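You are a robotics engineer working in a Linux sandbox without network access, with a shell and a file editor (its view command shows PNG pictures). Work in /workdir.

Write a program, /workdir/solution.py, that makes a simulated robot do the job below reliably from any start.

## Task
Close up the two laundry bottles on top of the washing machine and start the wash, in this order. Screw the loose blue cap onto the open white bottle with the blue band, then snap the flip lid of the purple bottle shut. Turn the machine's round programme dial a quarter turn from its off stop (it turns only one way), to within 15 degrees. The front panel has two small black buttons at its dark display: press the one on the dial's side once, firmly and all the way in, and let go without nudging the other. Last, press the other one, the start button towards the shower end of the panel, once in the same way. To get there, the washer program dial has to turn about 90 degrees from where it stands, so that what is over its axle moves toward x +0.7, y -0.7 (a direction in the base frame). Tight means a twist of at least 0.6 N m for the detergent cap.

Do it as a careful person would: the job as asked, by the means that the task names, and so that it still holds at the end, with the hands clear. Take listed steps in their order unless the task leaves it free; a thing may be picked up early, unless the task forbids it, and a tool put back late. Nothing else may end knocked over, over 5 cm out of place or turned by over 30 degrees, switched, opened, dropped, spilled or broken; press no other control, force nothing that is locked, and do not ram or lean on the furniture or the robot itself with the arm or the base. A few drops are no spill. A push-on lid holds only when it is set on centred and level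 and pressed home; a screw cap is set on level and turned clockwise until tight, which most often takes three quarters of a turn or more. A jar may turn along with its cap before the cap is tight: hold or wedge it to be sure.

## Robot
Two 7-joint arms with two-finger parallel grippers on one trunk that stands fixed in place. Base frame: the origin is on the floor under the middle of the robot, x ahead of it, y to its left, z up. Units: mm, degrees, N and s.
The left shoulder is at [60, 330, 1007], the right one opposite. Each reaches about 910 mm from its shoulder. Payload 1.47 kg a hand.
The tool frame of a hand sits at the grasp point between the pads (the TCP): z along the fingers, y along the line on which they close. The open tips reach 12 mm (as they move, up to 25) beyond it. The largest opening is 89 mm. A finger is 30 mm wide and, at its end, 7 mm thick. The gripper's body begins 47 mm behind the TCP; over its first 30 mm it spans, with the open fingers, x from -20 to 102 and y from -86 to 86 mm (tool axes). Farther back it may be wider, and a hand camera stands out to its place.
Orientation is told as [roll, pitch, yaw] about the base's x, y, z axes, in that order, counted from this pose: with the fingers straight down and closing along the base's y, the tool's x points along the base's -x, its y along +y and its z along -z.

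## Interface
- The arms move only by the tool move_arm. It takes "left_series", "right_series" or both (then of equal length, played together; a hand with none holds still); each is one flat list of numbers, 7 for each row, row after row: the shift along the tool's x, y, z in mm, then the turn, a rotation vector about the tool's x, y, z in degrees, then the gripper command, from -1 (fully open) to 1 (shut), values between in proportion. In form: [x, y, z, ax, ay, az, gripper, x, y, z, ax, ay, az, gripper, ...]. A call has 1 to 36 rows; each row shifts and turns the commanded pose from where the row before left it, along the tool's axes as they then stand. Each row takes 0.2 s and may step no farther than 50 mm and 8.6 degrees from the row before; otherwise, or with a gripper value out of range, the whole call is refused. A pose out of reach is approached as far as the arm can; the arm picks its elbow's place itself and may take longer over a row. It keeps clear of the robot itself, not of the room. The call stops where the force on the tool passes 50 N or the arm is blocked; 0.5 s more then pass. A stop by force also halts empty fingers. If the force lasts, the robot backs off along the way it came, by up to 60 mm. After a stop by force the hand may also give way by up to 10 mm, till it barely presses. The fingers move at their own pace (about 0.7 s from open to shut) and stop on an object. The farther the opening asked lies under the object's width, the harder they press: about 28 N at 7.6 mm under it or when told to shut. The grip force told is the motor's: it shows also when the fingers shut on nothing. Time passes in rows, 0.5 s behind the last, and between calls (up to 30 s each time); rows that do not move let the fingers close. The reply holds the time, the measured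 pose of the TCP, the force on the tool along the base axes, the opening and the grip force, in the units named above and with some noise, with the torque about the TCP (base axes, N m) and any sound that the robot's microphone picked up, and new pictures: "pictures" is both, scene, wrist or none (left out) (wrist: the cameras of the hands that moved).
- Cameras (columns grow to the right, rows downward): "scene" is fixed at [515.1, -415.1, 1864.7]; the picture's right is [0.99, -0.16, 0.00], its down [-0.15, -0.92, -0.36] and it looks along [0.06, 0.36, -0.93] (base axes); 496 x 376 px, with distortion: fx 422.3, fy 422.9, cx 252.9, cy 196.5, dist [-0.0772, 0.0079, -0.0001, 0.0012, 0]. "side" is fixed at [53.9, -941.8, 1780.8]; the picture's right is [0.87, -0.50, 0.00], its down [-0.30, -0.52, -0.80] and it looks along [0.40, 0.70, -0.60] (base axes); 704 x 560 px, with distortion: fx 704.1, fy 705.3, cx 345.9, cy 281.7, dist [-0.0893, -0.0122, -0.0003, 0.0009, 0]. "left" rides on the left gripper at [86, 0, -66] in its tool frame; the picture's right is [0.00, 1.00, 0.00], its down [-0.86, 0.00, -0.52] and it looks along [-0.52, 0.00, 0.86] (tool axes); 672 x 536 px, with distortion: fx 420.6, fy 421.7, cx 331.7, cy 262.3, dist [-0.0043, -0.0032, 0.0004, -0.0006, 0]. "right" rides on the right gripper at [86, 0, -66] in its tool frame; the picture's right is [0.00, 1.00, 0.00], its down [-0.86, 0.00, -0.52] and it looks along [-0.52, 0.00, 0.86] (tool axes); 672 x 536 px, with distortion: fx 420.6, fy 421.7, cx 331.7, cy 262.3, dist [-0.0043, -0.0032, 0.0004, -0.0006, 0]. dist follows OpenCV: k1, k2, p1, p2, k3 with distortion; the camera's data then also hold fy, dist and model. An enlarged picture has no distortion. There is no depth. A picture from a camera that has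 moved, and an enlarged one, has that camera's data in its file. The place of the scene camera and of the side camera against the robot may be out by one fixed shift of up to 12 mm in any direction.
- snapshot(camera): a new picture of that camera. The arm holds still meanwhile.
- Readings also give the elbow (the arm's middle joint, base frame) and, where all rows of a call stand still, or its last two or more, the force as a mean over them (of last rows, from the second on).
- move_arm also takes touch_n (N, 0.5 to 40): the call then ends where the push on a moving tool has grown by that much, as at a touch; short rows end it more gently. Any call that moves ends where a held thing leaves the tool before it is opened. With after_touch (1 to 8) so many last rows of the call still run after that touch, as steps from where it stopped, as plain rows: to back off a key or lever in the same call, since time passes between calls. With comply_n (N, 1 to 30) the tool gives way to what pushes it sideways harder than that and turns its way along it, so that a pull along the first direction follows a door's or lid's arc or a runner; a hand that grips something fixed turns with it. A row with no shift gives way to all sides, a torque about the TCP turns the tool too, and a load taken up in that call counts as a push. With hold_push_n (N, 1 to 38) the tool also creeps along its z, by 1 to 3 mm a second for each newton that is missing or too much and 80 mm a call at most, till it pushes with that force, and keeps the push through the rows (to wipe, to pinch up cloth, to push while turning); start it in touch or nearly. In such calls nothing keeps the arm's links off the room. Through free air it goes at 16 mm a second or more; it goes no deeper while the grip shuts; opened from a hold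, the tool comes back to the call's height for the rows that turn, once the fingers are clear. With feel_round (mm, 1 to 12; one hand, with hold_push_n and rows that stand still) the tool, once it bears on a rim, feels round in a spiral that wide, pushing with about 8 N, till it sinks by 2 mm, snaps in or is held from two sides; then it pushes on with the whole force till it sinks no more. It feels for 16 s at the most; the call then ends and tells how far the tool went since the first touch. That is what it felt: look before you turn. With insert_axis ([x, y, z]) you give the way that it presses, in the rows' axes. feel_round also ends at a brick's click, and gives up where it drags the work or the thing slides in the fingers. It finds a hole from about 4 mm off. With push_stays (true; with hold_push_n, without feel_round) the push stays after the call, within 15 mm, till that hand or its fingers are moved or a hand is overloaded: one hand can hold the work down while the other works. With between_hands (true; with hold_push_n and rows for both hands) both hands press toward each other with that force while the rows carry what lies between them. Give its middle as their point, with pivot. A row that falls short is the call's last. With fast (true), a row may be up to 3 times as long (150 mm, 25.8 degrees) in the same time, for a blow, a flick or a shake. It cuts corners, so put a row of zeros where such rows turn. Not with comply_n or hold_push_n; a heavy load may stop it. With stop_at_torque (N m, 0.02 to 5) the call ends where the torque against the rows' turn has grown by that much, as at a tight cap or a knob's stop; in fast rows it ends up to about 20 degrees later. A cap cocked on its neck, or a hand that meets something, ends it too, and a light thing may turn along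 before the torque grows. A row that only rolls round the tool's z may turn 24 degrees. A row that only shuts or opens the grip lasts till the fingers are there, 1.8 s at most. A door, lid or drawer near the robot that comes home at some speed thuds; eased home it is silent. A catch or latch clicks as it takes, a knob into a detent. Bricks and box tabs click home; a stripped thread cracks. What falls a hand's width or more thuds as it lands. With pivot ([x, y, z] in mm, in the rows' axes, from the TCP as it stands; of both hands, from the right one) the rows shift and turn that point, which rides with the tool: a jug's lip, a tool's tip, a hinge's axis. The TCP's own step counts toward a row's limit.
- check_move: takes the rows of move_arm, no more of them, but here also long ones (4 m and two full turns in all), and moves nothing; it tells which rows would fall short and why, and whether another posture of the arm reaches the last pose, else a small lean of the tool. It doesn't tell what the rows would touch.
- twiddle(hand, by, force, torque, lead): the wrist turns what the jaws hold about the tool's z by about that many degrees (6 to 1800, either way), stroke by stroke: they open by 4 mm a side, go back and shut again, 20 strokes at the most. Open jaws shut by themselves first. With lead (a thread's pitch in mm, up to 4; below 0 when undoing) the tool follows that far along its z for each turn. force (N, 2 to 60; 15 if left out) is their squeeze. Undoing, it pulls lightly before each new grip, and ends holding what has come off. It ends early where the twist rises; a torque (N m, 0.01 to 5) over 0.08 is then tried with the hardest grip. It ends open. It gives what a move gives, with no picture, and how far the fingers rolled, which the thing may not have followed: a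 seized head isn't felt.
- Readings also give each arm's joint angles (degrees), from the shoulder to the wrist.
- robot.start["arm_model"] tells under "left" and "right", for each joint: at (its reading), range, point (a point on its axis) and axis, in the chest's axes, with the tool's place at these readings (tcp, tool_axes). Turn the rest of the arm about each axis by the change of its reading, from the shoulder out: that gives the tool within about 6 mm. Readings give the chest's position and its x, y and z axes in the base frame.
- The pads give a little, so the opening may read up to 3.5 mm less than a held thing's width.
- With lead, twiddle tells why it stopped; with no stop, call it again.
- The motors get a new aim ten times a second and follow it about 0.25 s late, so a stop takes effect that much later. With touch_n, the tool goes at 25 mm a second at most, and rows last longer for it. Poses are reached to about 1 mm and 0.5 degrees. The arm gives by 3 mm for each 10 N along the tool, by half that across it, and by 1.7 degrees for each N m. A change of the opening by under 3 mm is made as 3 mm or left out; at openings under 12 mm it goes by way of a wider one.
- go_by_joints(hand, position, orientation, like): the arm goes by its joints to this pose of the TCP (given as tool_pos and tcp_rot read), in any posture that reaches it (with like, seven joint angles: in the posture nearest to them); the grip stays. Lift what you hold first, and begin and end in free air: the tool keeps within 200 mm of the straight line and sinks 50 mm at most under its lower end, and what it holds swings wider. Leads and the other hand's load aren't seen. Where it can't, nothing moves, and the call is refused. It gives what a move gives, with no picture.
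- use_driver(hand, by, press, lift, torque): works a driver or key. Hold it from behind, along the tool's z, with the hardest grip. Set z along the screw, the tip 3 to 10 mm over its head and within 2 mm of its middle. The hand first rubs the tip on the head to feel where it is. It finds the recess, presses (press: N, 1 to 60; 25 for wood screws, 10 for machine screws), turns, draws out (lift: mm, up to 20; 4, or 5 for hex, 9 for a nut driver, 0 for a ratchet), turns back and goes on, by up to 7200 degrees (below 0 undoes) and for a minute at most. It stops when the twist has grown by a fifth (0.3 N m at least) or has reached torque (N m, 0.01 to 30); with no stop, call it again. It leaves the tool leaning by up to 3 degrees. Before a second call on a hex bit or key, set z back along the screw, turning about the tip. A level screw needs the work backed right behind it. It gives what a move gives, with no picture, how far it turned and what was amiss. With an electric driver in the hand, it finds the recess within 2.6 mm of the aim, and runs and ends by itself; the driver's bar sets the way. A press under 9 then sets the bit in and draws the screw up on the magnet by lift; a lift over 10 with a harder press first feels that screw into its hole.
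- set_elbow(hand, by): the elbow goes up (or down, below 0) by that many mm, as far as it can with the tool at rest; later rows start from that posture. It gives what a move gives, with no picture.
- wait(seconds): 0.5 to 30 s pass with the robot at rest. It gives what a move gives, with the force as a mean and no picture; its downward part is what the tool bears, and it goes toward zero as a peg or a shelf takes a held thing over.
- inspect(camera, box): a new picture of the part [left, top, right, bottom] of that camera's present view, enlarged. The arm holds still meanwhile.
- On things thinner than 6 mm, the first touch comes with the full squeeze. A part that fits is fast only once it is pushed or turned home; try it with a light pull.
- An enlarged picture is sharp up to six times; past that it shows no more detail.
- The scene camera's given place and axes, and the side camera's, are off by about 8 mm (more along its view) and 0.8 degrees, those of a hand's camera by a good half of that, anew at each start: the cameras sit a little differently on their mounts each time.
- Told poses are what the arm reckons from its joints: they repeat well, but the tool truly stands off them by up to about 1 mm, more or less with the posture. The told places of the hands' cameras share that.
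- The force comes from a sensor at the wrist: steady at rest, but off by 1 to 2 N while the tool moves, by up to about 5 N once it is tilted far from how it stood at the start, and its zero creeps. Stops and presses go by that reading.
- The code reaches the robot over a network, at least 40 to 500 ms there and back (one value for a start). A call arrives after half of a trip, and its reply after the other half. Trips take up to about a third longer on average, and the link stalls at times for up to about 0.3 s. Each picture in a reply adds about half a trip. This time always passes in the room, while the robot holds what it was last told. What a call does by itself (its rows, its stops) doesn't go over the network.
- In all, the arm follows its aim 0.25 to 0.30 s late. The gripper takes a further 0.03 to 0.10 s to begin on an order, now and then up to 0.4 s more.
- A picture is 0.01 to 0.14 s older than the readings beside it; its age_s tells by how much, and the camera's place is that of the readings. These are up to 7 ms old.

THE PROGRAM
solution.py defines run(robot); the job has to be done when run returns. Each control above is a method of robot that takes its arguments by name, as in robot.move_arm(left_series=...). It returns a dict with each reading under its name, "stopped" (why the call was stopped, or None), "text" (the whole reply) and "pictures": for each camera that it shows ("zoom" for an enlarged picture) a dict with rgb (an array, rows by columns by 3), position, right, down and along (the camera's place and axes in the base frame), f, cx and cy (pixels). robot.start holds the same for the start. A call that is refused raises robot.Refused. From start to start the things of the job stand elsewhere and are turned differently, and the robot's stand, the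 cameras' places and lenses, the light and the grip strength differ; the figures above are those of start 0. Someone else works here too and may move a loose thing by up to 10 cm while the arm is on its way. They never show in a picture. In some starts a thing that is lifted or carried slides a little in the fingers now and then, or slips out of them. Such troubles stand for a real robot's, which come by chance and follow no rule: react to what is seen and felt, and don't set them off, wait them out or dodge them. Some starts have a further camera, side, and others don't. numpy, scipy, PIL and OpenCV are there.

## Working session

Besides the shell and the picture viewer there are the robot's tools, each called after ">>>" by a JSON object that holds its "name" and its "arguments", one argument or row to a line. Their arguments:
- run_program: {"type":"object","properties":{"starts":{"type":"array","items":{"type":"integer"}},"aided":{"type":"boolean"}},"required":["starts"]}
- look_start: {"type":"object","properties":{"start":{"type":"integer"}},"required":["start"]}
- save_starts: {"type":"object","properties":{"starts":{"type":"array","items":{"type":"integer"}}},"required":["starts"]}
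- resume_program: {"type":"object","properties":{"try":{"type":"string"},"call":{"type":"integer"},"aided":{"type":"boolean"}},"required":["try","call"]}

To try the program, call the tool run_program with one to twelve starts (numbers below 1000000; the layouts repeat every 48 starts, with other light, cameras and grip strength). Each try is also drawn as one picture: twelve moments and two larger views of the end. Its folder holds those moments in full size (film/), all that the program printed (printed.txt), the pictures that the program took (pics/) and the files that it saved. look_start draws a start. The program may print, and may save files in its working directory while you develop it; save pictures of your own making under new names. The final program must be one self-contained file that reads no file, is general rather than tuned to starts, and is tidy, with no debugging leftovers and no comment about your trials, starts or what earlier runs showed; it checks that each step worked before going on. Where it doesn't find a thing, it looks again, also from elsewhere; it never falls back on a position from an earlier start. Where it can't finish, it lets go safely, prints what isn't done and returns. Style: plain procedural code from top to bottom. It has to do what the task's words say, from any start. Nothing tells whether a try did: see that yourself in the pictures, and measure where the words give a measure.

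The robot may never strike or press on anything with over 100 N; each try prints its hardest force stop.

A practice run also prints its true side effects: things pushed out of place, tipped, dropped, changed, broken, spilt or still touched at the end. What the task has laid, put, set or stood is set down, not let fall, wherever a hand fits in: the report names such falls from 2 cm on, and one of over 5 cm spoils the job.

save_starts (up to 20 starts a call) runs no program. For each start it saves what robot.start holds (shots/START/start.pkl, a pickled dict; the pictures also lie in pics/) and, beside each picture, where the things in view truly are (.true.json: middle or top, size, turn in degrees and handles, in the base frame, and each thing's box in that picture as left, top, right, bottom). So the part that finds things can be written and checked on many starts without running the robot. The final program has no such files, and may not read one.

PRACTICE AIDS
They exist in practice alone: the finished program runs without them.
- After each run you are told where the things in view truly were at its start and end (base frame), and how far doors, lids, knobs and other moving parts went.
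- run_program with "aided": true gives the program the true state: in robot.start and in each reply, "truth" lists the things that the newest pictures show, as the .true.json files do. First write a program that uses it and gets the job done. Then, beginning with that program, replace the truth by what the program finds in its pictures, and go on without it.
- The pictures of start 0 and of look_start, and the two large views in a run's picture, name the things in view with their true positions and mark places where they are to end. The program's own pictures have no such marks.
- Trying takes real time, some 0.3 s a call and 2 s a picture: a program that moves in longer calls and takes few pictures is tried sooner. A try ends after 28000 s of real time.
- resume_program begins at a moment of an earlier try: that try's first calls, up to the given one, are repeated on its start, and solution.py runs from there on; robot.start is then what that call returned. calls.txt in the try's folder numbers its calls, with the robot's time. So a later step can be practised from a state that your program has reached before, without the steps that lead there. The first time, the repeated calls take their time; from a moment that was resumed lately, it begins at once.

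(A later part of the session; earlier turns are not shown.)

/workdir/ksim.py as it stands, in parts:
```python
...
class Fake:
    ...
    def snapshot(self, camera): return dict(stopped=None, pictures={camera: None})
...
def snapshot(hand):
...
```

>>> {"name": "run_program", "arguments": {
  "starts": [18285,18309,18361,18415,18464,18513,18568,18576,18626,18679,18767,18778]
}}

```text
start 18285: the program ran to its end; ended at 367 s after 228 calls; force stops 0; side effects: none; picture: runs/033_start18285/film.png
truly, at the start (base frame, mm): detergent bottle middle [608.0, 579.0, 945.0], turned -57.0 degrees; wool wash flip lid middle [640.0, 502.0, 1098.0], turned to 120.0 degrees (shut 0.0, open 150.0); washer program dial middle [547.0, 286.0, 783.0], turned to 0.0 degrees (shut 0.0, open 310.0); washer temperature button middle [682.0, 302.0, 758.0], slid to -0.0 (shut 0.0, open 3.0); washer start button middle [795.0, 302.0, 758.0], slid to -0.0 (shut 0.0, open 3.0)
truly, at the end (base frame, mm): detergent bottle middle [595.0, 579.0, 945.0], turned -56.0 degrees; wool wash flip lid middle [640.0, 470.0, 1087.0], turned to -0.0 degrees (shut 0.0, open 150.0); washer program dial middle [547.0, 286.0, 783.0], turned to 90.3 degrees (shut 0.0, open 310.0); washer temperature button middle [682.0, 302.0, 758.0], slid to -0.0 (shut 0.0, open 3.0); washer start button middle [795.0, 302.0, 758.0], slid to -0.0 (shut 0.0, open 3.0); wool wash middle [640.0, 470.0, 966.0], turned 0.0 degrees; washer door middle [548.0, 298.0, 495.0], turned to 0.0 degrees (shut 0.0, open 125.0); scent bead jar middle [750.0, 574.0, 917.0], turned -90.0 degrees; jar lid middle [750.0, 574.0, 991.0], turned -90.0 degrees
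truly, parts that move: wool wash flip lid turns from 0 (shut) to 150 (open) degrees: 120 at the start, -0 to 120 on the way, -0 at the end; washer program dial turns from 0 (shut) to 310 (open) degrees: 0 at the start, 0 to 90.3 on the way, 90.3 at the end; washer temperature button slides from 0 (shut) to 3 (open) mm: -0 at the start, -0 to 2.9 on the way, -0 at the end; washer start button slides from 0 (shut) to 3 (open) mm: -0 at the start, -0 to 2.9 on the way, -0 at the end; right tall cabinet door turns from 0 (shut) to 86 (open) degrees: 0 at the start, 0 to 0 on the way, 0 at the end; left tall cabinet door turns from 0 (shut) to 105 (open) degrees: 0 at the start, 0 to 0 on the way, 0 at the end; detergent drawer slides from 0 (shut) to 170 (open) mm: 0 at the start, 0 to 0 on the way, 0 at the end; washer door turns from 0 (shut) to 125 (open) degrees: 0 at the start, 0 to 0 on the way, 0 at the end
Trouble: the white bottle has slipped in the fingers
All done.

start 18309: the program ran to its end; ended at 260 s after 142 calls; force stops 0; side effects: none; picture: runs/033_start18309/film.png
truly, at the start (base frame, mm): detergent bottle middle [298.0, 409.0, 945.0], turned -150.0 degrees; wool wash flip lid middle [590.0, 552.0, 1098.0], turned to 120.0 degrees (shut 0.0, open 150.0); washer program dial middle [497.0, 336.0, 783.0], turned to 0.0 degrees (shut 0.0, open 310.0); washer temperature button middle [632.0, 352.0, 758.0], slid to -0.0 (shut 0.0, open 3.0); washer start button middle [745.0, 352.0, 758.0], slid to -0.0 (shut 0.0, open 3.0)
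truly, at the end (base frame, mm): detergent bottle middle [299.0, 409.0, 945.0], turned -150.0 degrees; wool wash flip lid middle [590.0, 519.0, 1087.0], turned to -0.0 degrees (shut 0.0, open 150.0); washer program dial middle [497.0, 336.0, 783.0], turned to 90.0 degrees (shut 0.0, open 310.0); washer temperature button middle [632.0, 352.0, 758.0], slid to -0.0 (shut 0.0, open 3.0); washer start button middle [745.0, 352.0, 758.0], slid to -0.0 (shut 0.0, open 3.0); wool wash middle [590.0, 520.0, 966.0], turned 0.0 degrees; washer door middle [498.0, 348.0, 495.0], turned to 0.0 degrees (shut 0.0, open 125.0); scent bead jar middle [700.0, 624.0, 917.0], turned -90.0 degrees; jar lid middle [700.0, 624.0, 991.0], turned -90.0 degrees
truly, parts that move: wool wash flip lid turns from 0 (shut) to 150 (open) degrees: 120 at the start, -0 to 120 on the way, -0 at the end; washer program dial turns from 0 (shut) to 310 (open) degrees: 0 at the start, 0 to 90 on the way, 90 at the end; washer temperature button slides from 0 (shut) to 3 (open) mm: -0 at the start, -0 to 2.8 on the way, -0 at the end; washer start button slides from 0 (shut) to 3 (open) mm: -0 at the start, -0 to 3 on the way, -0 at the end; detergent drawer slides from 0 (shut) to 170 (open) mm: 0 at the start, 0 to 0 on the way, 0 at the end; washer door turns from 0 (shut) to 125 (open) degrees: 0 at the start, 0 to 0 on the way, 0 at the end
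All done.

start 18361: the program ran to its end; ended at 246 s after 132 calls; force stops 0; side effects: none; picture: runs/033_start18361/film.png
truly, at the start (base frame, mm): detergent bottle middle [249.0, 424.0, 945.0], turned 23.0 degrees; wool wash flip lid middle [590.0, 502.0, 1098.0], turned to 120.0 degrees (shut 0.0, open 150.0); washer program dial middle [497.0, 286.0, 783.0], turned to 0.0 degrees (shut 0.0, open 310.0); washer temperature button middle [632.0, 302.0, 758.0], slid to -0.0 (shut 0.0, open 3.0); washer start button middle [745.0, 302.0, 758.0], slid to -0.0 (shut 0.0, open 3.0)
truly, at the end (base frame, mm): detergent bottle middle [249.0, 424.0, 945.0], turned 16.0 degrees; wool wash flip lid middle [590.0, 469.0, 1087.0], turned to -0.0 degrees (shut 0.0, open 150.0); washer program dial middle [497.0, 286.0, 783.0], turned to 90.3 degrees (shut 0.0, open 310.0); washer temperature button middle [632.0, 302.0, 758.0], slid to -0.0 (shut 0.0, open 3.0); washer start button middle [745.0, 302.0, 758.0], slid to -0.0 (shut 0.0, open 3.0); wool wash middle [590.0, 470.0, 967.0], turned 0.0 degrees; washer door middle [498.0, 298.0, 495.0], turned to 0.0 degrees (shut 0.0, open 125.0); scent bead jar middle [700.0, 574.0, 917.0], turned -90.0 degrees; jar lid middle [700.0, 574.0, 991.0], turned -90.0 degrees
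truly, parts that move: wool wash flip lid turns from 0 (shut) to 150 (open) degrees: 120 at the start, -0 to 120 on the way, -0 at the end; washer program dial turns from 0 (shut) to 310 (open) degrees: 0 at the start, 0 to 90.3 on the way, 90.3 at the end; washer temperature button slides from 0 (shut) to 3 (open) mm: -0 at the start, -0 to 2.9 on the way, -0 at the end; washer start button slides from 0 (shut) to 3 (open) mm: -0 at the start, -0 to 2.8 on the way, -0 at the end; detergent drawer slides from 0 (shut) to 170 (open) mm: 0 at the start, 0 to 0 on the way, 0 at the end; washer door turns from 0 (shut) to 125 (open) degrees: 0 at the start, 0 to 0 on the way, 0 at the end
All done.

start 18415: the program ran to its end; ended at 250 s after 130 calls; force stops 0; side effects: none; picture: runs/033_start18415/film.png
truly, at the start (base frame, mm): detergent bottle middle [351.0, 437.0, 945.0], turned 122.0 degrees; wool wash flip lid middle [590.0, 552.0, 1098.0], turned to 120.0 degrees (shut 0.0, open 150.0); washer program dial middle [497.0, 336.0, 783.0], turned to 0.0 degrees (shut 0.0, open 310.0); washer temperature button middle [632.0, 352.0, 758.0], slid to -0.0 (shut 0.0, open 3.0); washer start button middle [745.0, 352.0, 758.0], slid to -0.0 (shut 0.0, open 3.0); toilet roll middle [381.0, 780.0, 1172.0], turned -27.0 degrees; wool wash middle [590.0, 520.0, 966.0], turned 0.0 degrees; toilet roll middle [521.0, 787.0, 1172.0], turned 20.0 degrees; detergent cap middle [450.0, 450.0, 861.0], turned -90.0 degrees; toilet roll middle [390.0, 780.0, 1027.0], turned 4.0 degrees; left tall cabinet door middle [342.0, 702.0, 1586.0], turned to 0.0 degrees (shut 0.0, open 105.0); toilet roll middle [506.0, 787.0, 1027.0], turned 98.0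 degrees; wool wash middle [471.0, 843.0, 1406.0], turned -2.0 degrees
truly, at the end (base frame, mm): detergent bottle middle [351.0, 432.0, 945.0], turned 116.0 degrees; wool wash flip lid middle [590.0, 520.0, 1087.0], turned to -0.0 degrees (shut 0.0, open 150.0); washer program dial middle [497.0, 336.0, 783.0], turned to 91.0 degrees (shut 0.0, open 310.0); washer temperature button middle [632.0, 352.0, 758.0], slid to -0.0 (shut 0.0, open 3.0); washer start button middle [745.0, 352.0, 758.0], slid to -0.0 (shut 0.0, open 3.0); wool wash middle [590.0, 520.0, 967.0], turned 0.0 degrees; washer door middle [498.0, 348.0, 495.0], turned to 0.0 degrees (shut 0.0, open 125.0); scent bead jar middle [700.0, 624.0, 917.0], turned -90.0 degrees; jar lid middle [700.0, 624.0, 991.0], turned -90.0 degrees
truly, parts that move: wool wash flip lid turns from 0 (shut) to 150 (open) degrees: 120 at the start, -0 to 120 on the way, -0 at the end; washer program dial turns from 0 (shut) to 310 (open) degrees: 0 at the start, 0 to 91 on the way, 91 at the end; washer temperature button slides from 0 (shut) to 3 (open) mm: -0 at the start, -0 to 2.9 on the way, -0 at the end; washer start button slides from 0 (shut) to 3 (open) mm: -0 at the start, -0 to 2.9 on the way, -0 at the end; left tall cabinet door turns from 0 (shut) to 105 (open) degrees: 0 at the start, 0 to 0 on the way, 0 at the end; detergent drawer slides from 0 (shut) to 170 (open) mm: 0 at the start, 0 to 0 on the way, 0 at the end; washer door turns from 0 (shut) to 125 (open) degrees: 0 at the start, 0 to 0 on the way, 0 at the end
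All done.

start 18464: the program ran to its end; ended at 392 s after 188 calls; force stops 0; side effects: none; picture: runs/033_start18464/film.png
truly, at the start (base frame, mm): detergent bottle middle [281.0, 555.0, 945.0], turned -75.0 degrees; wool wash flip lid middle [590.0, 502.0, 1098.0], turned to 120.0 degrees (shut 0.0, open 150.0); washer program dial middle [497.0, 286.0, 783.0], turned to 0.0 degrees (shut 0.0, open 310.0); washer temperature button middle [632.0, 302.0, 758.0], slid to -0.0 (shut 0.0, open 3.0); washer start button middle [745.0, 302.0, 758.0], slid to -0.0 (shut 0.0, open 3.0); detergent cap middle [450.0, 400.0, 861.0], turned -90.0 degrees
truly, at the end (base frame, mm): detergent bottle middle [281.0, 553.0, 945.0], turned -80.0 degrees; wool wash flip lid middle [590.0, 469.0, 1087.0], turned to -0.0 degrees (shut 0.0, open 150.0); washer program dial middle [497.0, 286.0, 783.0], turned to 90.4 degrees (shut 0.0, open 310.0); washer temperature button middle [632.0, 302.0, 758.0], slid to -0.0 (shut 0.0, open 3.0); washer start button middle [745.0, 302.0, 758.0], slid to -0.0 (shut 0.0, open 3.0); wool wash middle [590.0, 470.0, 967.0], turned 0.0 degrees; washer door middle [498.0, 298.0, 495.0], turned to 0.0 degrees (shut 0.0, open 125.0); scent bead jar middle [700.0, 574.0, 917.0], turned -90.0 degrees; jar lid middle [700.0, 574.0, 991.0], turned -90.0 degrees
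truly, parts that move: wool wash flip lid turns from 0 (shut) to 150 (open) degrees: 120 at the start, -0 to 120 on the way, -0 at the end; washer program dial turns from 0 (shut) to 310 (open) degrees: 0 at the start, 0 to 90.4 on the way, 90.4 at the end; washer temperature button slides from 0 (shut) to 3 (open) mm: -0 at the start, -0 to 2.9 on the way, -0 at the end; washer start button slides from 0 (shut) to 3 (open) mm: -0 at the start, -0 to 2.9 on the way, -0 at the end; detergent drawer slides from 0 (shut) to 170 (open) mm: 0 at the start, 0 to 0 on the way, 0 at the end; washer door turns from 0 (shut) to 125 (open) degrees: 0 at the start, 0 to 0 on the way, 0 at the end
All done.

start 18513: the program ran to its end; ended at 248 s after 136 calls; force stops 0; side effects: none; picture: runs/033_start18513/film.png
truly, at the start (base frame, mm): detergent bottle middle [304.0, 468.0, 945.0], turned -32.0 degrees; wool wash flip lid middle [590.0, 502.0, 1098.0], turned to 120.0 degrees (shut 0.0, open 150.0); washer program dial middle [497.0, 286.0, 783.0], turned to 0.0 degrees (shut 0.0, open 310.0); washer temperature button middle [632.0, 302.0, 758.0], slid to -0.0 (shut 0.0, open 3.0); washer start button middle [745.0, 302.0, 758.0], slid to -0.0 (shut 0.0, open 3.0)
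truly, at the end (base frame, mm): detergent bottle middle [304.0, 468.0, 945.0], turned -39.0 degrees; wool wash flip lid middle [590.0, 470.0, 1087.0], turned to -0.0 degrees (shut 0.0, open 150.0); washer program dial middle [497.0, 286.0, 783.0], turned to 91.0 degrees (shut 0.0, open 310.0); washer temperature button middle [632.0, 302.0, 758.0], slid to -0.0 (shut 0.0, open 3.0); washer start button middle [745.0, 302.0, 758.0], slid to -0.0 (shut 0.0, open 3.0); wool wash middle [590.0, 470.0, 967.0], turned 0.0 degrees; washer door middle [498.0, 298.0, 495.0], turned to 0.0 degrees (shut 0.0, open 125.0); scent bead jar middle [700.0, 574.0, 917.0], turned -90.0 degrees; jar lid middle [700.0, 574.0, 991.0], turned -90.0 degrees
truly, parts that move: wool wash flip lid turns from 0 (shut) to 150 (open) degrees: 120 at the start, -0 to 120 on the way, -0 at the end; washer program dial turns from 0 (shut) to 310 (open) degrees: 0 at the start, 0 to 91 on the way, 91 at the end; washer temperature button slides from 0 (shut) to 3 (open) mm: -0 at the start, -0 to 2.9 on the way, -0 at the end; washer start button slides from 0 (shut) to 3 (open) mm: -0 at the start, -0 to 2.9 on the way, -0 at the end; detergent drawer slides from 0 (shut) to 170 (open) mm: 0 at the start, 0 to 0 on the way, 0 at the end; washer door turns from 0 (shut) to 125 (open) degrees: 0 at the start, 0 to 0 on the way, 0 at the end
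All done.

start 18568: the program ran to its end; ended at 377 s after 196 calls; force stops 0; side effects: none; picture: runs/033_start18568/film.png
truly, at the start (base frame, mm): detergent bottle middle [440.0, 539.0, 945.0], turned -70.0 degrees; wool wash flip lid middle [640.0, 502.0, 1098.0], turned to 120.0 degrees (shut 0.0, open 150.0); washer program dial middle [547.0, 286.0, 783.0], turned to 0.0 degrees (shut 0.0, open 310.0); washer temperature button middle [682.0, 302.0, 758.0], slid to -0.0 (shut 0.0, open 3.0); washer start button middle [795.0, 302.0, 758.0], slid to -0.0 (shut 0.0, open 3.0)
truly, at the end (base frame, mm): detergent bottle middle [439.0, 537.0, 945.0], turned -72.0 degrees; wool wash flip lid middle [640.0, 469.0, 1087.0], turned to -0.0 degrees (shut 0.0, open 150.0); washer program dial middle [547.0, 286.0, 783.0], turned to 89.9 degrees (shut 0.0, open 310.0); washer temperature button middle [682.0, 302.0, 758.0], slid to -0.0 (shut 0.0, open 3.0); washer start button middle [795.0, 302.0, 758.0], slid to -0.0 (shut 0.0, open 3.0); wool wash middle [640.0, 470.0, 967.0], turned 0.0 degrees; washer door middle [548.0, 298.0, 495.0], turned to 0.0 degrees (shut 0.0, open 125.0); scent bead jar middle [750.0, 574.0, 917.0], turned -90.0 degrees; jar lid middle [750.0, 574.0, 991.0], turned -90.0 degrees
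truly, parts that move: wool wash flip lid turns from 0 (shut) to 150 (open) degrees: 120 at the start, -0 to 120 on the way, -0 at the end; washer program dial turns from 0 (shut) to 310 (open) degrees: 0 at the start, 0 to 89.9 on the way, 89.9 at the end; washer temperature button slides from 0 (shut) to 3 (open) mm: -0 at the start, -0 to 2.9 on the way, -0 at the end; washer start button slides from 0 (shut) to 3 (open) mm: -0 at the start, -0 to 2.8 on the way, -0 at the end; detergent drawer slides from 0 (shut) to 170 (open) mm: 0 at the start, 0 to 0 on the way, 0 at the end; washer door turns from 0 (shut) to 125 (open) degrees: 0 at the start, 0 to 0 on the way, 0 at the end
Trouble: the white bottle has slipped in the fingers
All done.

start 18576: the program ran to its end; ended at 268 s after 157 calls; force stops 0; side effects: none; picture: runs/033_start18576/film.png
truly, at the start (base frame, mm): detergent bottle middle [537.0, 81.0, 945.0], turned -37.0 degrees; wool wash flip lid middle [843.0, -62.0, 1098.0], turned to 120.0 degrees (shut 0.0, open 150.0); washer program dial middle [625.0, -149.0, 783.0], turned to 0.0 degrees (shut 0.0, open 310.0); washer temperature button middle [731.0, -233.0, 758.0], slid to -0.0 (shut 0.0, open 3.0); washer start button middle [811.0, -313.0, 758.0], slid to -0.0 (shut 0.0, open 3.0)
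truly, at the end (base frame, mm): detergent bottle middle [537.0, 79.0, 945.0], turned -39.0 degrees; wool wash flip lid middle [820.0, -85.0, 1087.0], turned to -0.0 degrees (shut 0.0, open 150.0); washer program dial middle [625.0, -149.0, 783.0], turned to 88.8 degrees (shut 0.0, open 310.0); washer temperature button middle [731.0, -233.0, 758.0], slid to -0.0 (shut 0.0, open 3.0); washer start button middle [811.0, -313.0, 758.0], slid to -0.0 (shut 0.0, open 3.0); wool wash middle [820.0, -85.0, 967.0], turned -45.0 degrees; detergent cap middle [537.0, 79.0, 1032.0], turned -109.0 degrees; toilet roll middle [960.0, 153.0, 1172.0], turned -25.0 degrees; toilet roll middle [856.0, 247.0, 1172.0], turned -72.0 degrees; jar lid middle [972.0, -89.0, 991.0], turned -135.0 degrees; toilet roll middle [950.0, 163.0, 1027.0], turned 53.0 degrees; toilet roll middle [863.0, 241.0, 1027.0], turned -41.0 degrees; toilet roll middle [1027.0, 77.0, 1027.0], turned 147.0 degrees; scent bead jar middle [972.0, -89.0, 917.0], turned -135.0 degrees; washer door middle [634.0, -141.0, 495.0], turned to 0.0 degrees (shut 0.0, open 125.0); toilet roll middle [945.0, 161.0, 929.0], turned 6.0 degrees
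truly, parts that move: wool wash flip lid turns from 0 (shut) to 150 (open) degrees: 120 at the start, -0 to 120 on the way, -0 at the end; washer program dial turns from 0 (shut) to 310 (open) degrees: 0 at the start, 0 to 89 on the way, 88.8 at the end; washer temperature button slides from 0 (shut) to 3 (open) mm: -0 at the start, -0 to 2.8 on the way, -0 at the end; washer start button slides from 0 (shut) to 3 (open) mm: -0 at the start, -0 to 2.9 on the way, -0 at the end; detergent drawer slides from 0 (shut) to 170 (open) mm: 0 at the start, 0 to 0 on the way, 0 at the end; washer door turns from 0 (shut) to 125 (open) degrees: 0 at the start, 0 to 0 on the way, 0 at the end
All done.

start 18626: the program ran to its end; ended at 287 s after 141 calls; force stops 0; side effects: none; picture: runs/033_start18626/film.png
truly, at the start (base frame, mm): detergent bottle middle [559.0, 207.0, 945.0], turned -170.0 degrees; wool wash flip lid middle [808.0, -27.0, 1098.0], turned to 120.0 degrees (shut 0.0, open 150.0); washer program dial middle [589.0, -113.0, 783.0], turned to 0.0 degrees (shut 0.0, open 310.0); washer temperature button middle [696.0, -198.0, 758.0], slid to -0.0 (shut 0.0, open 3.0); washer start button middle [776.0, -278.0, 758.0], slid to -0.0 (shut 0.0, open 3.0)
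truly, at the end (base frame, mm): detergent bottle middle [558.0, 206.0, 945.0], turned -171.0 degrees; wool wash flip lid middle [785.0, -50.0, 1087.0], turned to -0.0 degrees (shut 0.0, open 150.0); washer program dial middle [589.0, -113.0, 783.0], turned to 92.1 degrees (shut 0.0, open 310.0); washer temperature button middle [696.0, -198.0, 758.0], slid to -0.0 (shut 0.0, open 3.0); washer start button middle [776.0, -278.0, 758.0], slid to -0.0 (shut 0.0, open 3.0); wool wash middle [785.0, -49.0, 967.0], turned -45.0 degrees; detergent cap middle [558.0, 206.0, 1032.0], turned -101.0 degrees; washer door middle [598.0, -106.0, 495.0], turned to 0.0 degrees (shut 0.0, open 125.0); scent bead jar middle [936.0, -54.0, 917.0], turned -135.0 degrees; jar lid middle [936.0, -54.0, 991.0], turned -135.0 degrees
truly, parts that move: wool wash flip lid turns from 0 (shut) to 150 (open) degrees: 120 at the start, -0 to 120 on the way, -0 at the end; washer program dial turns from 0 (shut) to 310 (open) degrees: 0 at the start, 0 to 92.1 on the way, 92.1 at the end; washer temperature button slides from 0 (shut) to 3 (open) mm: -0 at the start, -0 to 2.9 on the way, -0 at the end; washer start button slides from 0 (shut) to 3 (open) mm: -0 at the start, -0 to 2.9 on the way, -0 at the end; detergent drawer slides from 0 (shut) to 170 (open) mm: 0 at the start, 0 to 0 on the way, 0 at the end; washer door turns from 0 (shut) to 125 (open) degrees: 0 at the start, 0 to 0 on the way, 0 at the end
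All done.

start 18679: the program ran to its end; ended at 353 s after 189 calls; force stops 0; side effects: none; picture: runs/033_start18679/film.png
truly, at the start (base frame, mm): detergent bottle middle [825.0, 155.0, 945.0], turned -46.0 degrees; wool wash flip lid middle [843.0, 9.0, 1098.0], turned to 120.0 degrees (shut 0.0, open 150.0); washer program dial middle [625.0, -78.0, 783.0], turned to 0.0 degrees (shut 0.0, open 310.0); washer temperature button middle [731.0, -162.0, 758.0], slid to -0.0 (shut 0.0, open 3.0); washer start button middle [811.0, -242.0, 758.0], slid to -0.0 (shut 0.0, open 3.0)
truly, at the end (base frame, mm): detergent bottle middle [811.0, 154.0, 945.0], turned -49.0 degrees; wool wash flip lid middle [820.0, -14.0, 1087.0], turned to -0.0 degrees (shut 0.0, open 150.0); washer program dial middle [625.0, -78.0, 783.0], turned to 90.8 degrees (shut 0.0, open 310.0); washer temperature button middle [731.0, -162.0, 758.0], slid to -0.0 (shut 0.0, open 3.0); washer start button middle [811.0, -242.0, 758.0], slid to -0.0 (shut 0.0, open 3.0); detergent cap middle [811.0, 154.0, 1032.0], turned -114.0 degrees; wool wash middle [820.0, -14.0, 967.0], turned -45.0 degrees; toilet roll middle [863.0, 311.0, 1027.0], turned -41.0 degrees; toilet roll middle [950.0, 234.0, 1027.0], turned 53.0 degrees; toilet roll middle [856.0, 318.0, 1172.0], turned -72.0 degrees; toilet roll middle [960.0, 223.0, 1172.0], turned -25.0 degrees; jar lid middle [972.0, -18.0, 991.0], turned -135.0 degrees; toilet roll middle [945.0, 232.0, 929.0], turned 6.0 degrees; toilet roll middle [1027.0, 148.0, 1027.0], turned 147.0 degrees; toilet roll middle [866.0, 317.0, 929.0], turned -88.0 degrees; scent bead jar middle [972.0, -18.0, 917.0], turned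 -135.0 degrees
truly, parts that move: wool wash flip lid turns from 0 (shut) to 150 (open) degrees: 120 at the start, -0 to 120 on the way, -0 at the end; washer program dial turns from 0 (shut) to 310 (open) degrees: 0 at the start, 0 to 90.8 on the way, 90.8 at the end; washer temperature button slides from 0 (shut) to 3 (open) mm: -0 at the start, -0 to 2.9 on the way, -0 at the end; washer start button slides from 0 (shut) to 3 (open) mm: -0 at the start, -0 to 2.9 on the way, -0 at the end; detergent drawer slides from 0 (shut) to 170 (open) mm: 0 at the start, 0 to 0 on the way, 0 at the end; washer door turns from 0 (shut) to 125 (open) degrees: 0 at the start, 0 to 0 on the way, 0 at the end
All done.

start 18767: the program ran to its end; ended at 398 s after 230 calls; force stops 0; side effects: none; picture: runs/033_start18767/film.png
truly, at the start (base frame, mm): detergent bottle middle [800.0, 35.0, 945.0], turned 140.0 degrees; wool wash flip lid middle [808.0, -97.0, 1098.0], turned to 120.0 degrees (shut 0.0, open 150.0); washer program dial middle [589.0, -184.0, 783.0], turned to 0.0 degrees (shut 0.0, open 310.0); washer temperature button middle [696.0, -269.0, 758.0], slid to -0.0 (shut 0.0, open 3.0); washer start button middle [776.0, -348.0, 758.0], slid to -0.0 (shut 0.0, open 3.0); toilet roll middle [821.0, 212.0, 1172.0], turned -72.0 degrees; detergent cap middle [636.0, -71.0, 861.0], turned -135.0 degrees
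truly, at the end (base frame, mm): detergent bottle middle [784.0, 34.0, 945.0], turned 129.0 degrees; wool wash flip lid middle [785.0, -120.0, 1087.0], turned to -0.0 degrees (shut 0.0, open 150.0); washer program dial middle [589.0, -184.0, 783.0], turned to 89.5 degrees (shut 0.0, open 310.0); washer temperature button middle [696.0, -269.0, 758.0], slid to -0.0 (shut 0.0, open 3.0); washer start button middle [776.0, -348.0, 758.0], slid to -0.0 (shut 0.0, open 3.0); wool wash middle [785.0, -120.0, 966.0], turned -45.0 degrees; washer door middle [598.0, -177.0, 495.0], turned to 0.0 degrees (shut 0.0, open 125.0); scent bead jar middle [936.0, -124.0, 917.0], turned -135.0 degrees; half flush button middle [437.0, 815.0, 1014.0], slid to -0.0 (shut 0.0, open 6.0)
truly, parts that move: wool wash flip lid turns from 0 (shut) to 150 (open) degrees: 120 at the start, -0 to 120 on the way, -0 at the end; washer program dial turns from 0 (shut) to 310 (open) degrees: 0 at the start, 0 to 89.5 on the way, 89.5 at the end; washer temperature button slides from 0 (shut) to 3 (open) mm: -0 at the start, -0 to 2.9 on the way, -0 at the end; washer start button slides from 0 (shut) to 3 (open) mm: -0 at the start, -0 to 2.9 on the way, -0 at the end; detergent drawer slides from 0 (shut) to 170 (open) mm: 0 at the start, 0 to 0 on the way, 0 at the end; left tall cabinet door turns from 0 (shut) to 105 (open) degrees: 0 at the start, 0 to 0 on the way, 0 at the end; half flush button slides from 0 (shut) to 6 (open) mm: -0 at the start, -0 to -0 on the way, -0 at the end; washer door turns from 0 (shut) to 125 (open) degrees: 0 at the start, 0 to 0 on the way, 0 at the end
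Trouble: the white bottle has slipped in the fingers
All done.

start 18778: the program ran to its end; ended at 290 s after 164 calls; force stops 0; side effects: none; picture: runs/033_start18778/film.png
truly, at the start (base frame, mm): detergent bottle middle [655.0, 116.0, 945.0], turned 105.0 degrees; wool wash flip lid middle [772.0, -62.0, 1098.0], turned to 120.0 degrees (shut 0.0, open 150.0); washer program dial middle [554.0, -149.0, 783.0], turned to 0.0 degrees (shut 0.0, open 310.0); washer temperature button middle [660.0, -233.0, 758.0], slid to -0.0 (shut 0.0, open 3.0); washer start button middle [740.0, -313.0, 758.0], slid to -0.0 (shut 0.0, open 3.0); half flush button middle [402.0, 850.0, 1014.0], slid to -0.0 (shut 0.0, open 6.0)
truly, at the end (base frame, mm): detergent bottle middle [657.0, 115.0, 945.0], turned 105.0 degrees; wool wash flip lid middle [749.0, -85.0, 1087.0], turned to -0.0 degrees (shut 0.0, open 150.0); washer program dial middle [554.0, -149.0, 783.0], turned to 90.3 degrees (shut 0.0, open 310.0); washer temperature button middle [660.0, -233.0, 758.0], slid to -0.0 (shut 0.0, open 3.0); washer start button middle [740.0, -313.0, 758.0], slid to -0.0 (shut 0.0, open 3.0); detergent cap middle [657.0, 115.0, 1032.0], turned -60.0 degrees; wool wash middle [750.0, -85.0, 967.0], turned -45.0 degrees; toilet roll middle [792.0, 240.0, 1027.0], turned -41.0 degrees; toilet roll middle [786.0, 247.0, 1172.0], turned -72.0 degrees; toilet roll middle [879.0, 163.0, 1027.0], turned 53.0 degrees; toilet roll middle [795.0, 247.0, 929.0], turned -88.0 degrees; toilet roll middle [889.0, 152.0, 1172.0], turned -25.0 degrees; toilet roll middle [703.0, 334.0, 929.0], turned -135.0 degrees; toilet roll middle [874.0, 161.0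, 929.0], turned 6.0 degrees; detergent drawer middle [479.0, 75.0, 764.0], slid to 0.0 (shut 0.0, open 170.0); jar lid middle [901.0, -89.0, 991.0], turned -135.0 degrees
truly, parts that move: wool wash flip lid turns from 0 (shut) to 150 (open) degrees: 120 at the start, -0 to 120 on the way, -0 at the end; washer program dial turns from 0 (shut) to 310 (open) degrees: 0 at the start, 0 to 90.3 on the way, 90.3 at the end; washer temperature button slides from 0 (shut) to 3 (open) mm: -0 at the start, -0 to 2.9 on the way, -0 at the end; washer start button slides from 0 (shut) to 3 (open) mm: -0 at the start, -0 to 2.9 on the way, -0 at the end; half flush button slides from 0 (shut) to 6 (open) mm: -0 at the start, -0 to -0 on the way, -0 at the end; detergent drawer slides from 0 (shut) to 170 (open) mm: 0 at the start, 0 to 0 on the way, 0 at the end; washer door turns from 0 (shut) to 125 (open) degrees: 0 at the start, 0 to 0 on the way, 0 at the end
All done.
```

```bash
cd /workdir && python near.py 033; for r in 18285 18568 18767; do echo == $r; grep -B12 -A7 'has slipped' runs/033_start$r/log.txt | grep -v 'see#.*\(cap\|purple\)' | cut -c1-170; done
```

```text
18285 gap4 inhand0.82 Trouble: the white bottle has slipped in the fingers F6 attempt/turn_dial lid20 press20
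18309 pan0.62 gap4 inhand0.83 F6 attempt/turn_dial lid28 press22
18361 gap4 inhand0.77 F9 attempt/turn_dial lid20 press24
18415 pan0.69 gap4 inhand0.68 F9 attempt/turn_dial lid20 press20
18464 gap4 inhand0.78 F7 bring_bottle_in_reach/carry_bottle lid20 press23
18513 pan0.65 gap4 inhand0.77 F6 attempt/turn_dial lid20 press24
18568 gap4 inhand0.83 Trouble: the white bottle has slipped in the fingers F7 attempt/turn_dial lid20 press20
18576 gap6 inhand0.78 STOP:attempt/shut_lid F9 attempt/turn_dial lid28 press25
18626 gap6 inhand0.80 F8 attempt/turn_dial lid20 press24
18679 pan0.69 gap4 inhand0.83 rim2 F7 attempt/turn_dial lid20 press27
18767 gap8 inhand0.78 Trouble: the white bottle has slipped in the fingers F4 attempt/turn_dial lid20 press24
18778 gap3 inhand0.83 F8 attempt/turn_dial lid20 press25
== 18285
#118 t209 attempt/shut_lid  l p[  19.9  137.3 1199.2] F[0.1 0.4 0.6] Tz-0.06 w0.0  
#119 t210 shut_lid/set_opening  l p[  19.9  137.3 1199.2] F[0.2 0.5 0.8] Tz-0.06 w88.8  
   go left True head54 dip50 gap19 res22 score23 calls7 cpu0.1
   see#128 bottle 1.00 [-177.9  140.2  850. ] yaw0.0
#129 t222 carry_bottle/approach  l p[-207.8  119.1 1086.1] F[0.2 0.5 0.6] Tz-0.02 w88.8  
   see#130 bottle 1.00 [-178.2  140.2  850. ] yaw0.0
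#131 t224 carry_bottle/set_opening  l p[-207.9  119.  1086.1] F[0.1 0.5 0.5] Tz-0.03 w63.6  
#132 t227 carry_bottle/take {'touch_n': 6} l p[-184.6  135.9 1051.4] F[0.1 0.4 0.5] Tz-0.01 w63.6  
#133 t229 take/set_opening  l p[-184.6  135.7 1051.5] F[ 0.2 -0.1  0.5] Tz0.00 w42.8  
#134 t230 put_bottle_back/carry_bottle  l p[-183.7  135.6 1059.4] F[ 0.2  0.4 -2.6] Tz-0.01 w42.8  
#135 t232 put_bottle_back/carry_bottle  l p[-156.2  153.3 1061.3] F[ 0.7 -0.4  0.6] Tz0.00 w42.4  
Trouble: the white bottle has slipped in the fingers
#136 t233 put_bottle_back/carry_bottle {'touch_n': 6} l p[-155.7  153.1 1061.2] F[ 0.4  0.2 -1.3] Tz-0.02 w42.4  STOP stopped in row 4 (left hand): the force on the tool 
#137 t234 release/set_opening  l p[-155.6  153.3 1061.1] F[0.  0.2 0.6] Tz-0.01 w64.3  
#138 t236 carry_bottle/release  l p[-192.8  126.2 1114.6] F[0.3 0.6 0.7] Tz-0.02 w64.3  
#139 t238 release/set_opening  l p[-192.8  126.3 1114.6] F[0.1 0.5 0.6] Tz-0.02 w88.8  
   see#140 bottle 1.00 [-146.9  157.5  850. ] yaw0.0
#141 t242 go_to/go_to  l p[-204.6  115.5 1128.4] F[0.1 0.4 0.4] Tz-0.01 w88.8  
   go left True head54 dip50 gap19 res26 score31 calls1 cpu0.1
== 18568
#107 t216 attempt/shut_lid  l p[  18.9  135.9 1204. ] F[ 0.3 -0.1  0. ] Tz0.05 w0.0  
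#108 t218 shut_lid/set_opening  l p[  19.   135.9 1204.1] F[ 0.4 -0.1  0. ] Tz0.05 w88.7  
#110 t225 go_to/go_to  l p[-183.4   41.7 1099.7] F[0.7 0.1 0.3] Tz0.08 w88.7  
   go left True head-6 dip30 gap83 res41 score40 calls1 cpu0.1
   see#111 bottle 1.00 [-192.7  138.6  850. ] yaw0.0
#112 t227 carry_bottle/approach  l p[-187.6   89.9 1071.6] F[ 0.9 -0.2  0.6] Tz0.11 w88.7  
   see#113 bottle 1.00 [-192.9  137.8  850. ] yaw0.0
#114 t230 carry_bottle/set_opening  l p[-187.6   89.8 1071.6] F[ 0.9 -0.1  0.7] Tz0.11 w63.6  
#115 t233 carry_bottle/take {'touch_n': 6} l p[-191.2  128.1 1048.5] F[0.7 0.1 0.3] Tz0.08 w63.6  
#116 t234 take/set_opening  l p[-191.3  127.9 1048.5] F[0.4 0.1 0.3] Tz0.07 w42.4  
#117 t236 put_bottle_back/carry_bottle  l p[-192.2  127.5 1058.3] F[-0.2 -0.2  2.5] Tz0.12 w42.0  
Trouble: the white bottle has slipped in the fingers
#118 t238 put_bottle_back/carry_bottle {'touch_n': 6} l p[-192.4  127.4 1058.3] F[ 0.3 -0.  -0.1] Tz0.08 w42.0  STOP stopped in row 4 (left hand): the force on the tool c
#119 t239 release/set_opening  l p[-191.8  127.7 1058.2] F[ 0.8 -0.1  0.1] Tz0.10 w64.0  
#120 t241 carry_bottle/release  l p[-185.4   67.8 1092.7] F[0.6 0.2 0.1] Tz0.07 w64.0  
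#121 t243 release/set_opening  l p[-185.5   67.9 1092.6] F[0.5 0.2 0.1] Tz0.06 w88.7  
   see#122 bottle 1.00 [-194.4  140.2  850. ] yaw0.0
#123 t247 go_to/go_to  l p[-184.5   43.7 1099.7] F[ 0.6 -0.   0.3] Tz0.07 w88.7  
   go left True head-6 dip30 gap82 res40 score44 calls1 cpu0.1
== 18767
#137 t260 go_to/go_to  l p[-673.8  238.1 1270.4] F[-0.2  0.1 -0.8] Tz0.01 w88.8  
   go left True head45 dip90 gap95 res60 score42 calls1 cpu0.1
#138 t265 go_to/go_to  r p[-288.1  119.8 1098.9] F[ 0.4  0.1 -0.4] Tz0.03 w88.8  
   go right True head30 dip30 gap32 res65 score34 calls1 cpu0.2
   see#139 bottle 0.93 [-235.   205.9  850. ] yaw0.0
#140 t267 carry_bottle/approach  r p[-259.6  163.5 1071.9] F[ 0.4  0.3 -0.3] Tz0.02 w88.8  
   see#141 bottle 1.00 [-235.4  205.5  850. ] yaw0.0
#142 t269 carry_bottle/set_opening  r p[-259.6  163.3 1072. ] F[ 0.4  0.3 -0.4] Tz0.02 w64.0  
#143 t272 carry_bottle/take {'touch_n': 6} r p[-239.9  196.7 1048.1] F[ 0.2  0.4 -0.3] Tz0.01 w64.0  
#144 t273 take/set_opening  r p[-240.3  196.7 1048.1] F[-0.4  0.5 -0.2] Tz-0.01 w42.5  
#145 t274 put_bottle_back/carry_bottle  r p[-239.8  196.7 1056.7] F[ 0.5  0.2 -3.5] Tz0.04 w42.5  
#146 t276 put_bottle_back/carry_bottle  r p[-209.7  207.  1060.3] F[-0.6  0.7  2.2] Tz0.04 w42.0  
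Trouble: the white bottle has slipped in the fingers
#147 t278 put_bottle_back/carry_bottle {'touch_n': 6} r p[-210.2  207.1 1060.2] F[-0.2  0.2  0.5] Tz0.03 w42.0  STOP stopped in row 5 (right hand): the force on the tool 
#148 t280 release/set_opening  r p[-210.2  207.1 1060.2] F[ 0.2  0.1 -0.3] Tz0.03 w64.0  
#149 t282 carry_bottle/release  r p[-240.1  154.5 1095. ] F[ 0.4  0.2 -0.3] Tz0.02 w64.0  
#150 t283 release/set_opening  r p[-240.   154.5 1095. ] F[ 0.3  0.1 -0.3] Tz0.02 w88.8  
   see#151 bottle 1.00 [-207.5  213.4  850. ] yaw0.0
#152 t290 go_to/go_to  r p[-256.3  129.8 1098.7] F[ 0.4  0.1 -0.5] Tz0.05 w88.8  
   go right True head30 dip30 gap32 res66 score38 calls1 cpu0.1
```

```bash
cd /workdir && cat > solution.py <<'EOF'
def run(robot):
    for t in robot.snapshot(camera="left")["truth"]:
        if t["name"] in ("detergent bottle", "detergent cap"):
            print({k: v for k, v in t.items() if k not in ("box", "size")})
EOF
sed -n '113p;122p' runs/033_start18568/calls.txt
```

```text
113 227.4 s snapshot
122 243.2 s snapshot
```

>>> {"name": "resume_program", "arguments": {
  "try": "033_start18568",
  "call": 113,
  "aided": true
}}

```text
start 18568: the program ran to its end; ended at 228 s after 1 calls; force stops 0; side effects: none; picture: runs/034_start18568/film.png
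truly, at the start (base frame, mm): detergent bottle middle [440.0, 539.0, 945.0], turned -70.0 degrees; wool wash flip lid middle [640.0, 502.0, 1098.0], turned to 120.0 degrees (shut 0.0, open 150.0); washer program dial middle [547.0, 286.0, 783.0], turned to 0.0 degrees (shut 0.0, open 310.0); washer temperature button middle [682.0, 302.0, 758.0], slid to -0.0 (shut 0.0, open 3.0); washer start button middle [795.0, 302.0, 758.0], slid to -0.0 (shut 0.0, open 3.0)
truly, at the end (base frame, mm): detergent bottle middle [353.0, 441.0, 945.0], turned -75.0 degrees; wool wash flip lid middle [640.0, 469.0, 1087.0], turned to -0.0 degrees (shut 0.0, open 150.0); washer program dial middle [547.0, 286.0, 783.0], turned to 0.0 degrees (shut 0.0, open 310.0); washer temperature button middle [682.0, 302.0, 758.0], slid to -0.0 (shut 0.0, open 3.0); washer start button middle [795.0, 302.0, 758.0], slid to -0.0 (shut 0.0, open 3.0); detergent cap middle [353.0, 441.0, 1032.0], turned -113.0 degrees; detergent drawer middle [336.0, 392.0, 764.0], slid to 0.0 (shut 0.0, open 170.0); wool wash middle [640.0, 470.0, 967.0], turned 0.0 degrees; toilet roll middle [440.0, 730.0, 1027.0], turned 4.0 degrees; toilet roll middle [431.0, 730.0, 1172.0], turned -27.0 degrees; toilet roll middle [311.0, 733.0, 929.0], turned -90.0 degrees; toilet roll middle [438.0, 737.0, 929.0], turned -43.0 degrees; toilet roll middle [556.0, 737.0, 1027.0], turned 98.0 degrees; toilet roll middle [554.0, 732.0, 929.0], turned 51.0 degrees; scent bead jar middle [750.0, 574.0, 917.0], turned -90.0 degrees; toilet roll middle [571.0, 737.0, 1172.0], turned 20.0 degrees
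truly, parts that move: wool wash flip lid turns from 0 (shut) to 150 (open) degrees: 120 at the start, -0 to 120 on the way, -0 at the end; washer program dial turns from 0 (shut) to 310 (open) degrees: 0 at the start, 0 to 0 on the way, 0 at the end; washer temperature button slides from 0 (shut) to 3 (open) mm: -0 at the start, -0 to -0 on the way, -0 at the end; washer start button slides from 0 (shut) to 3 (open) mm: -0 at the start, -0 to -0 on the way, -0 at the end; detergent drawer slides from 0 (shut) to 170 (open) mm: 0 at the start, 0 to 0 on the way, 0 at the end
{'name': 'detergent bottle', 'centre': [353.0, 441.0, 945.0], 'yaw': -75.0, 'tilt': 0, 'foot_top_z': [850.0, 1040.0]}
{'name': 'detergent cap', 'centre': [353.0, 441.0, 1032.0], 'yaw': -113.0, 'tilt': 0, 'foot_top_z': [1021.0, 1043.0]}
```

>>> {"name": "resume_program", "arguments": {
  "try": "033_start18568",
  "call": 122,
  "aided": true
}}

```text
start 18568: the program ran to its end; ended at 244 s after 1 calls; force stops 0; side effects: none; picture: runs/035_start18568/film.png
truly, at the start (base frame, mm): detergent bottle middle [440.0, 539.0, 945.0], turned -70.0 degrees; wool wash flip lid middle [640.0, 502.0, 1098.0], turned to 120.0 degrees (shut 0.0, open 150.0); washer program dial middle [547.0, 286.0, 783.0], turned to 0.0 degrees (shut 0.0, open 310.0); washer temperature button middle [682.0, 302.0, 758.0], slid to -0.0 (shut 0.0, open 3.0); washer start button middle [795.0, 302.0, 758.0], slid to -0.0 (shut 0.0, open 3.0)
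truly, at the end (base frame, mm): detergent bottle middle [354.0, 442.0, 945.0], turned -74.0 degrees; wool wash flip lid middle [640.0, 469.0, 1087.0], turned to -0.0 degrees (shut 0.0, open 150.0); washer program dial middle [547.0, 286.0, 783.0], turned to 0.0 degrees (shut 0.0, open 310.0); washer temperature button middle [682.0, 302.0, 758.0], slid to -0.0 (shut 0.0, open 3.0); washer start button middle [795.0, 302.0, 758.0], slid to -0.0 (shut 0.0, open 3.0); detergent cap middle [354.0, 442.0, 1032.0], turned -112.0 degrees; detergent drawer middle [336.0, 392.0, 764.0], slid to 0.0 (shut 0.0, open 170.0); wool wash middle [640.0, 470.0, 967.0], turned 0.0 degrees; toilet roll middle [440.0, 730.0, 1027.0], turned 4.0 degrees; toilet roll middle [431.0, 730.0, 1172.0], turned -27.0 degrees; toilet roll middle [438.0, 737.0, 929.0], turned -43.0 degrees; toilet roll middle [311.0, 733.0, 929.0], turned -90.0 degrees; toilet roll middle [554.0, 732.0, 929.0], turned 51.0 degrees; scent bead jar middle [750.0, 574.0, 917.0], turned -90.0 degrees; jar lid middle [750.0, 574.0, 991.0], turned -90.0 degrees; toilet roll middle [556.0, 737.0, 1027.0], turned 98.0 degrees
truly, parts that move: wool wash flip lid turns from 0 (shut) to 150 (open) degrees: 120 at the start, -0 to 120 on the way, -0 at the end; washer program dial turns from 0 (shut) to 310 (open) degrees: 0 at the start, 0 to 0 on the way, 0 at the end; washer temperature button slides from 0 (shut) to 3 (open) mm: -0 at the start, -0 to -0 on the way, -0 at the end; washer start button slides from 0 (shut) to 3 (open) mm: -0 at the start, -0 to -0 on the way, -0 at the end; detergent drawer slides from 0 (shut) to 170 (open) mm: 0 at the start, 0 to 0 on the way, 0 at the end
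{'name': 'detergent bottle', 'centre': [354.0, 442.0, 945.0], 'yaw': -74.0, 'tilt': 0, 'foot_top_z': [850.0, 1040.0]}
{'name': 'detergent cap', 'centre': [354.0, 442.0, 1032.0], 'yaw': -112.0, 'tilt': 0, 'foot_top_z': [1021.0, 1043.0]}
```

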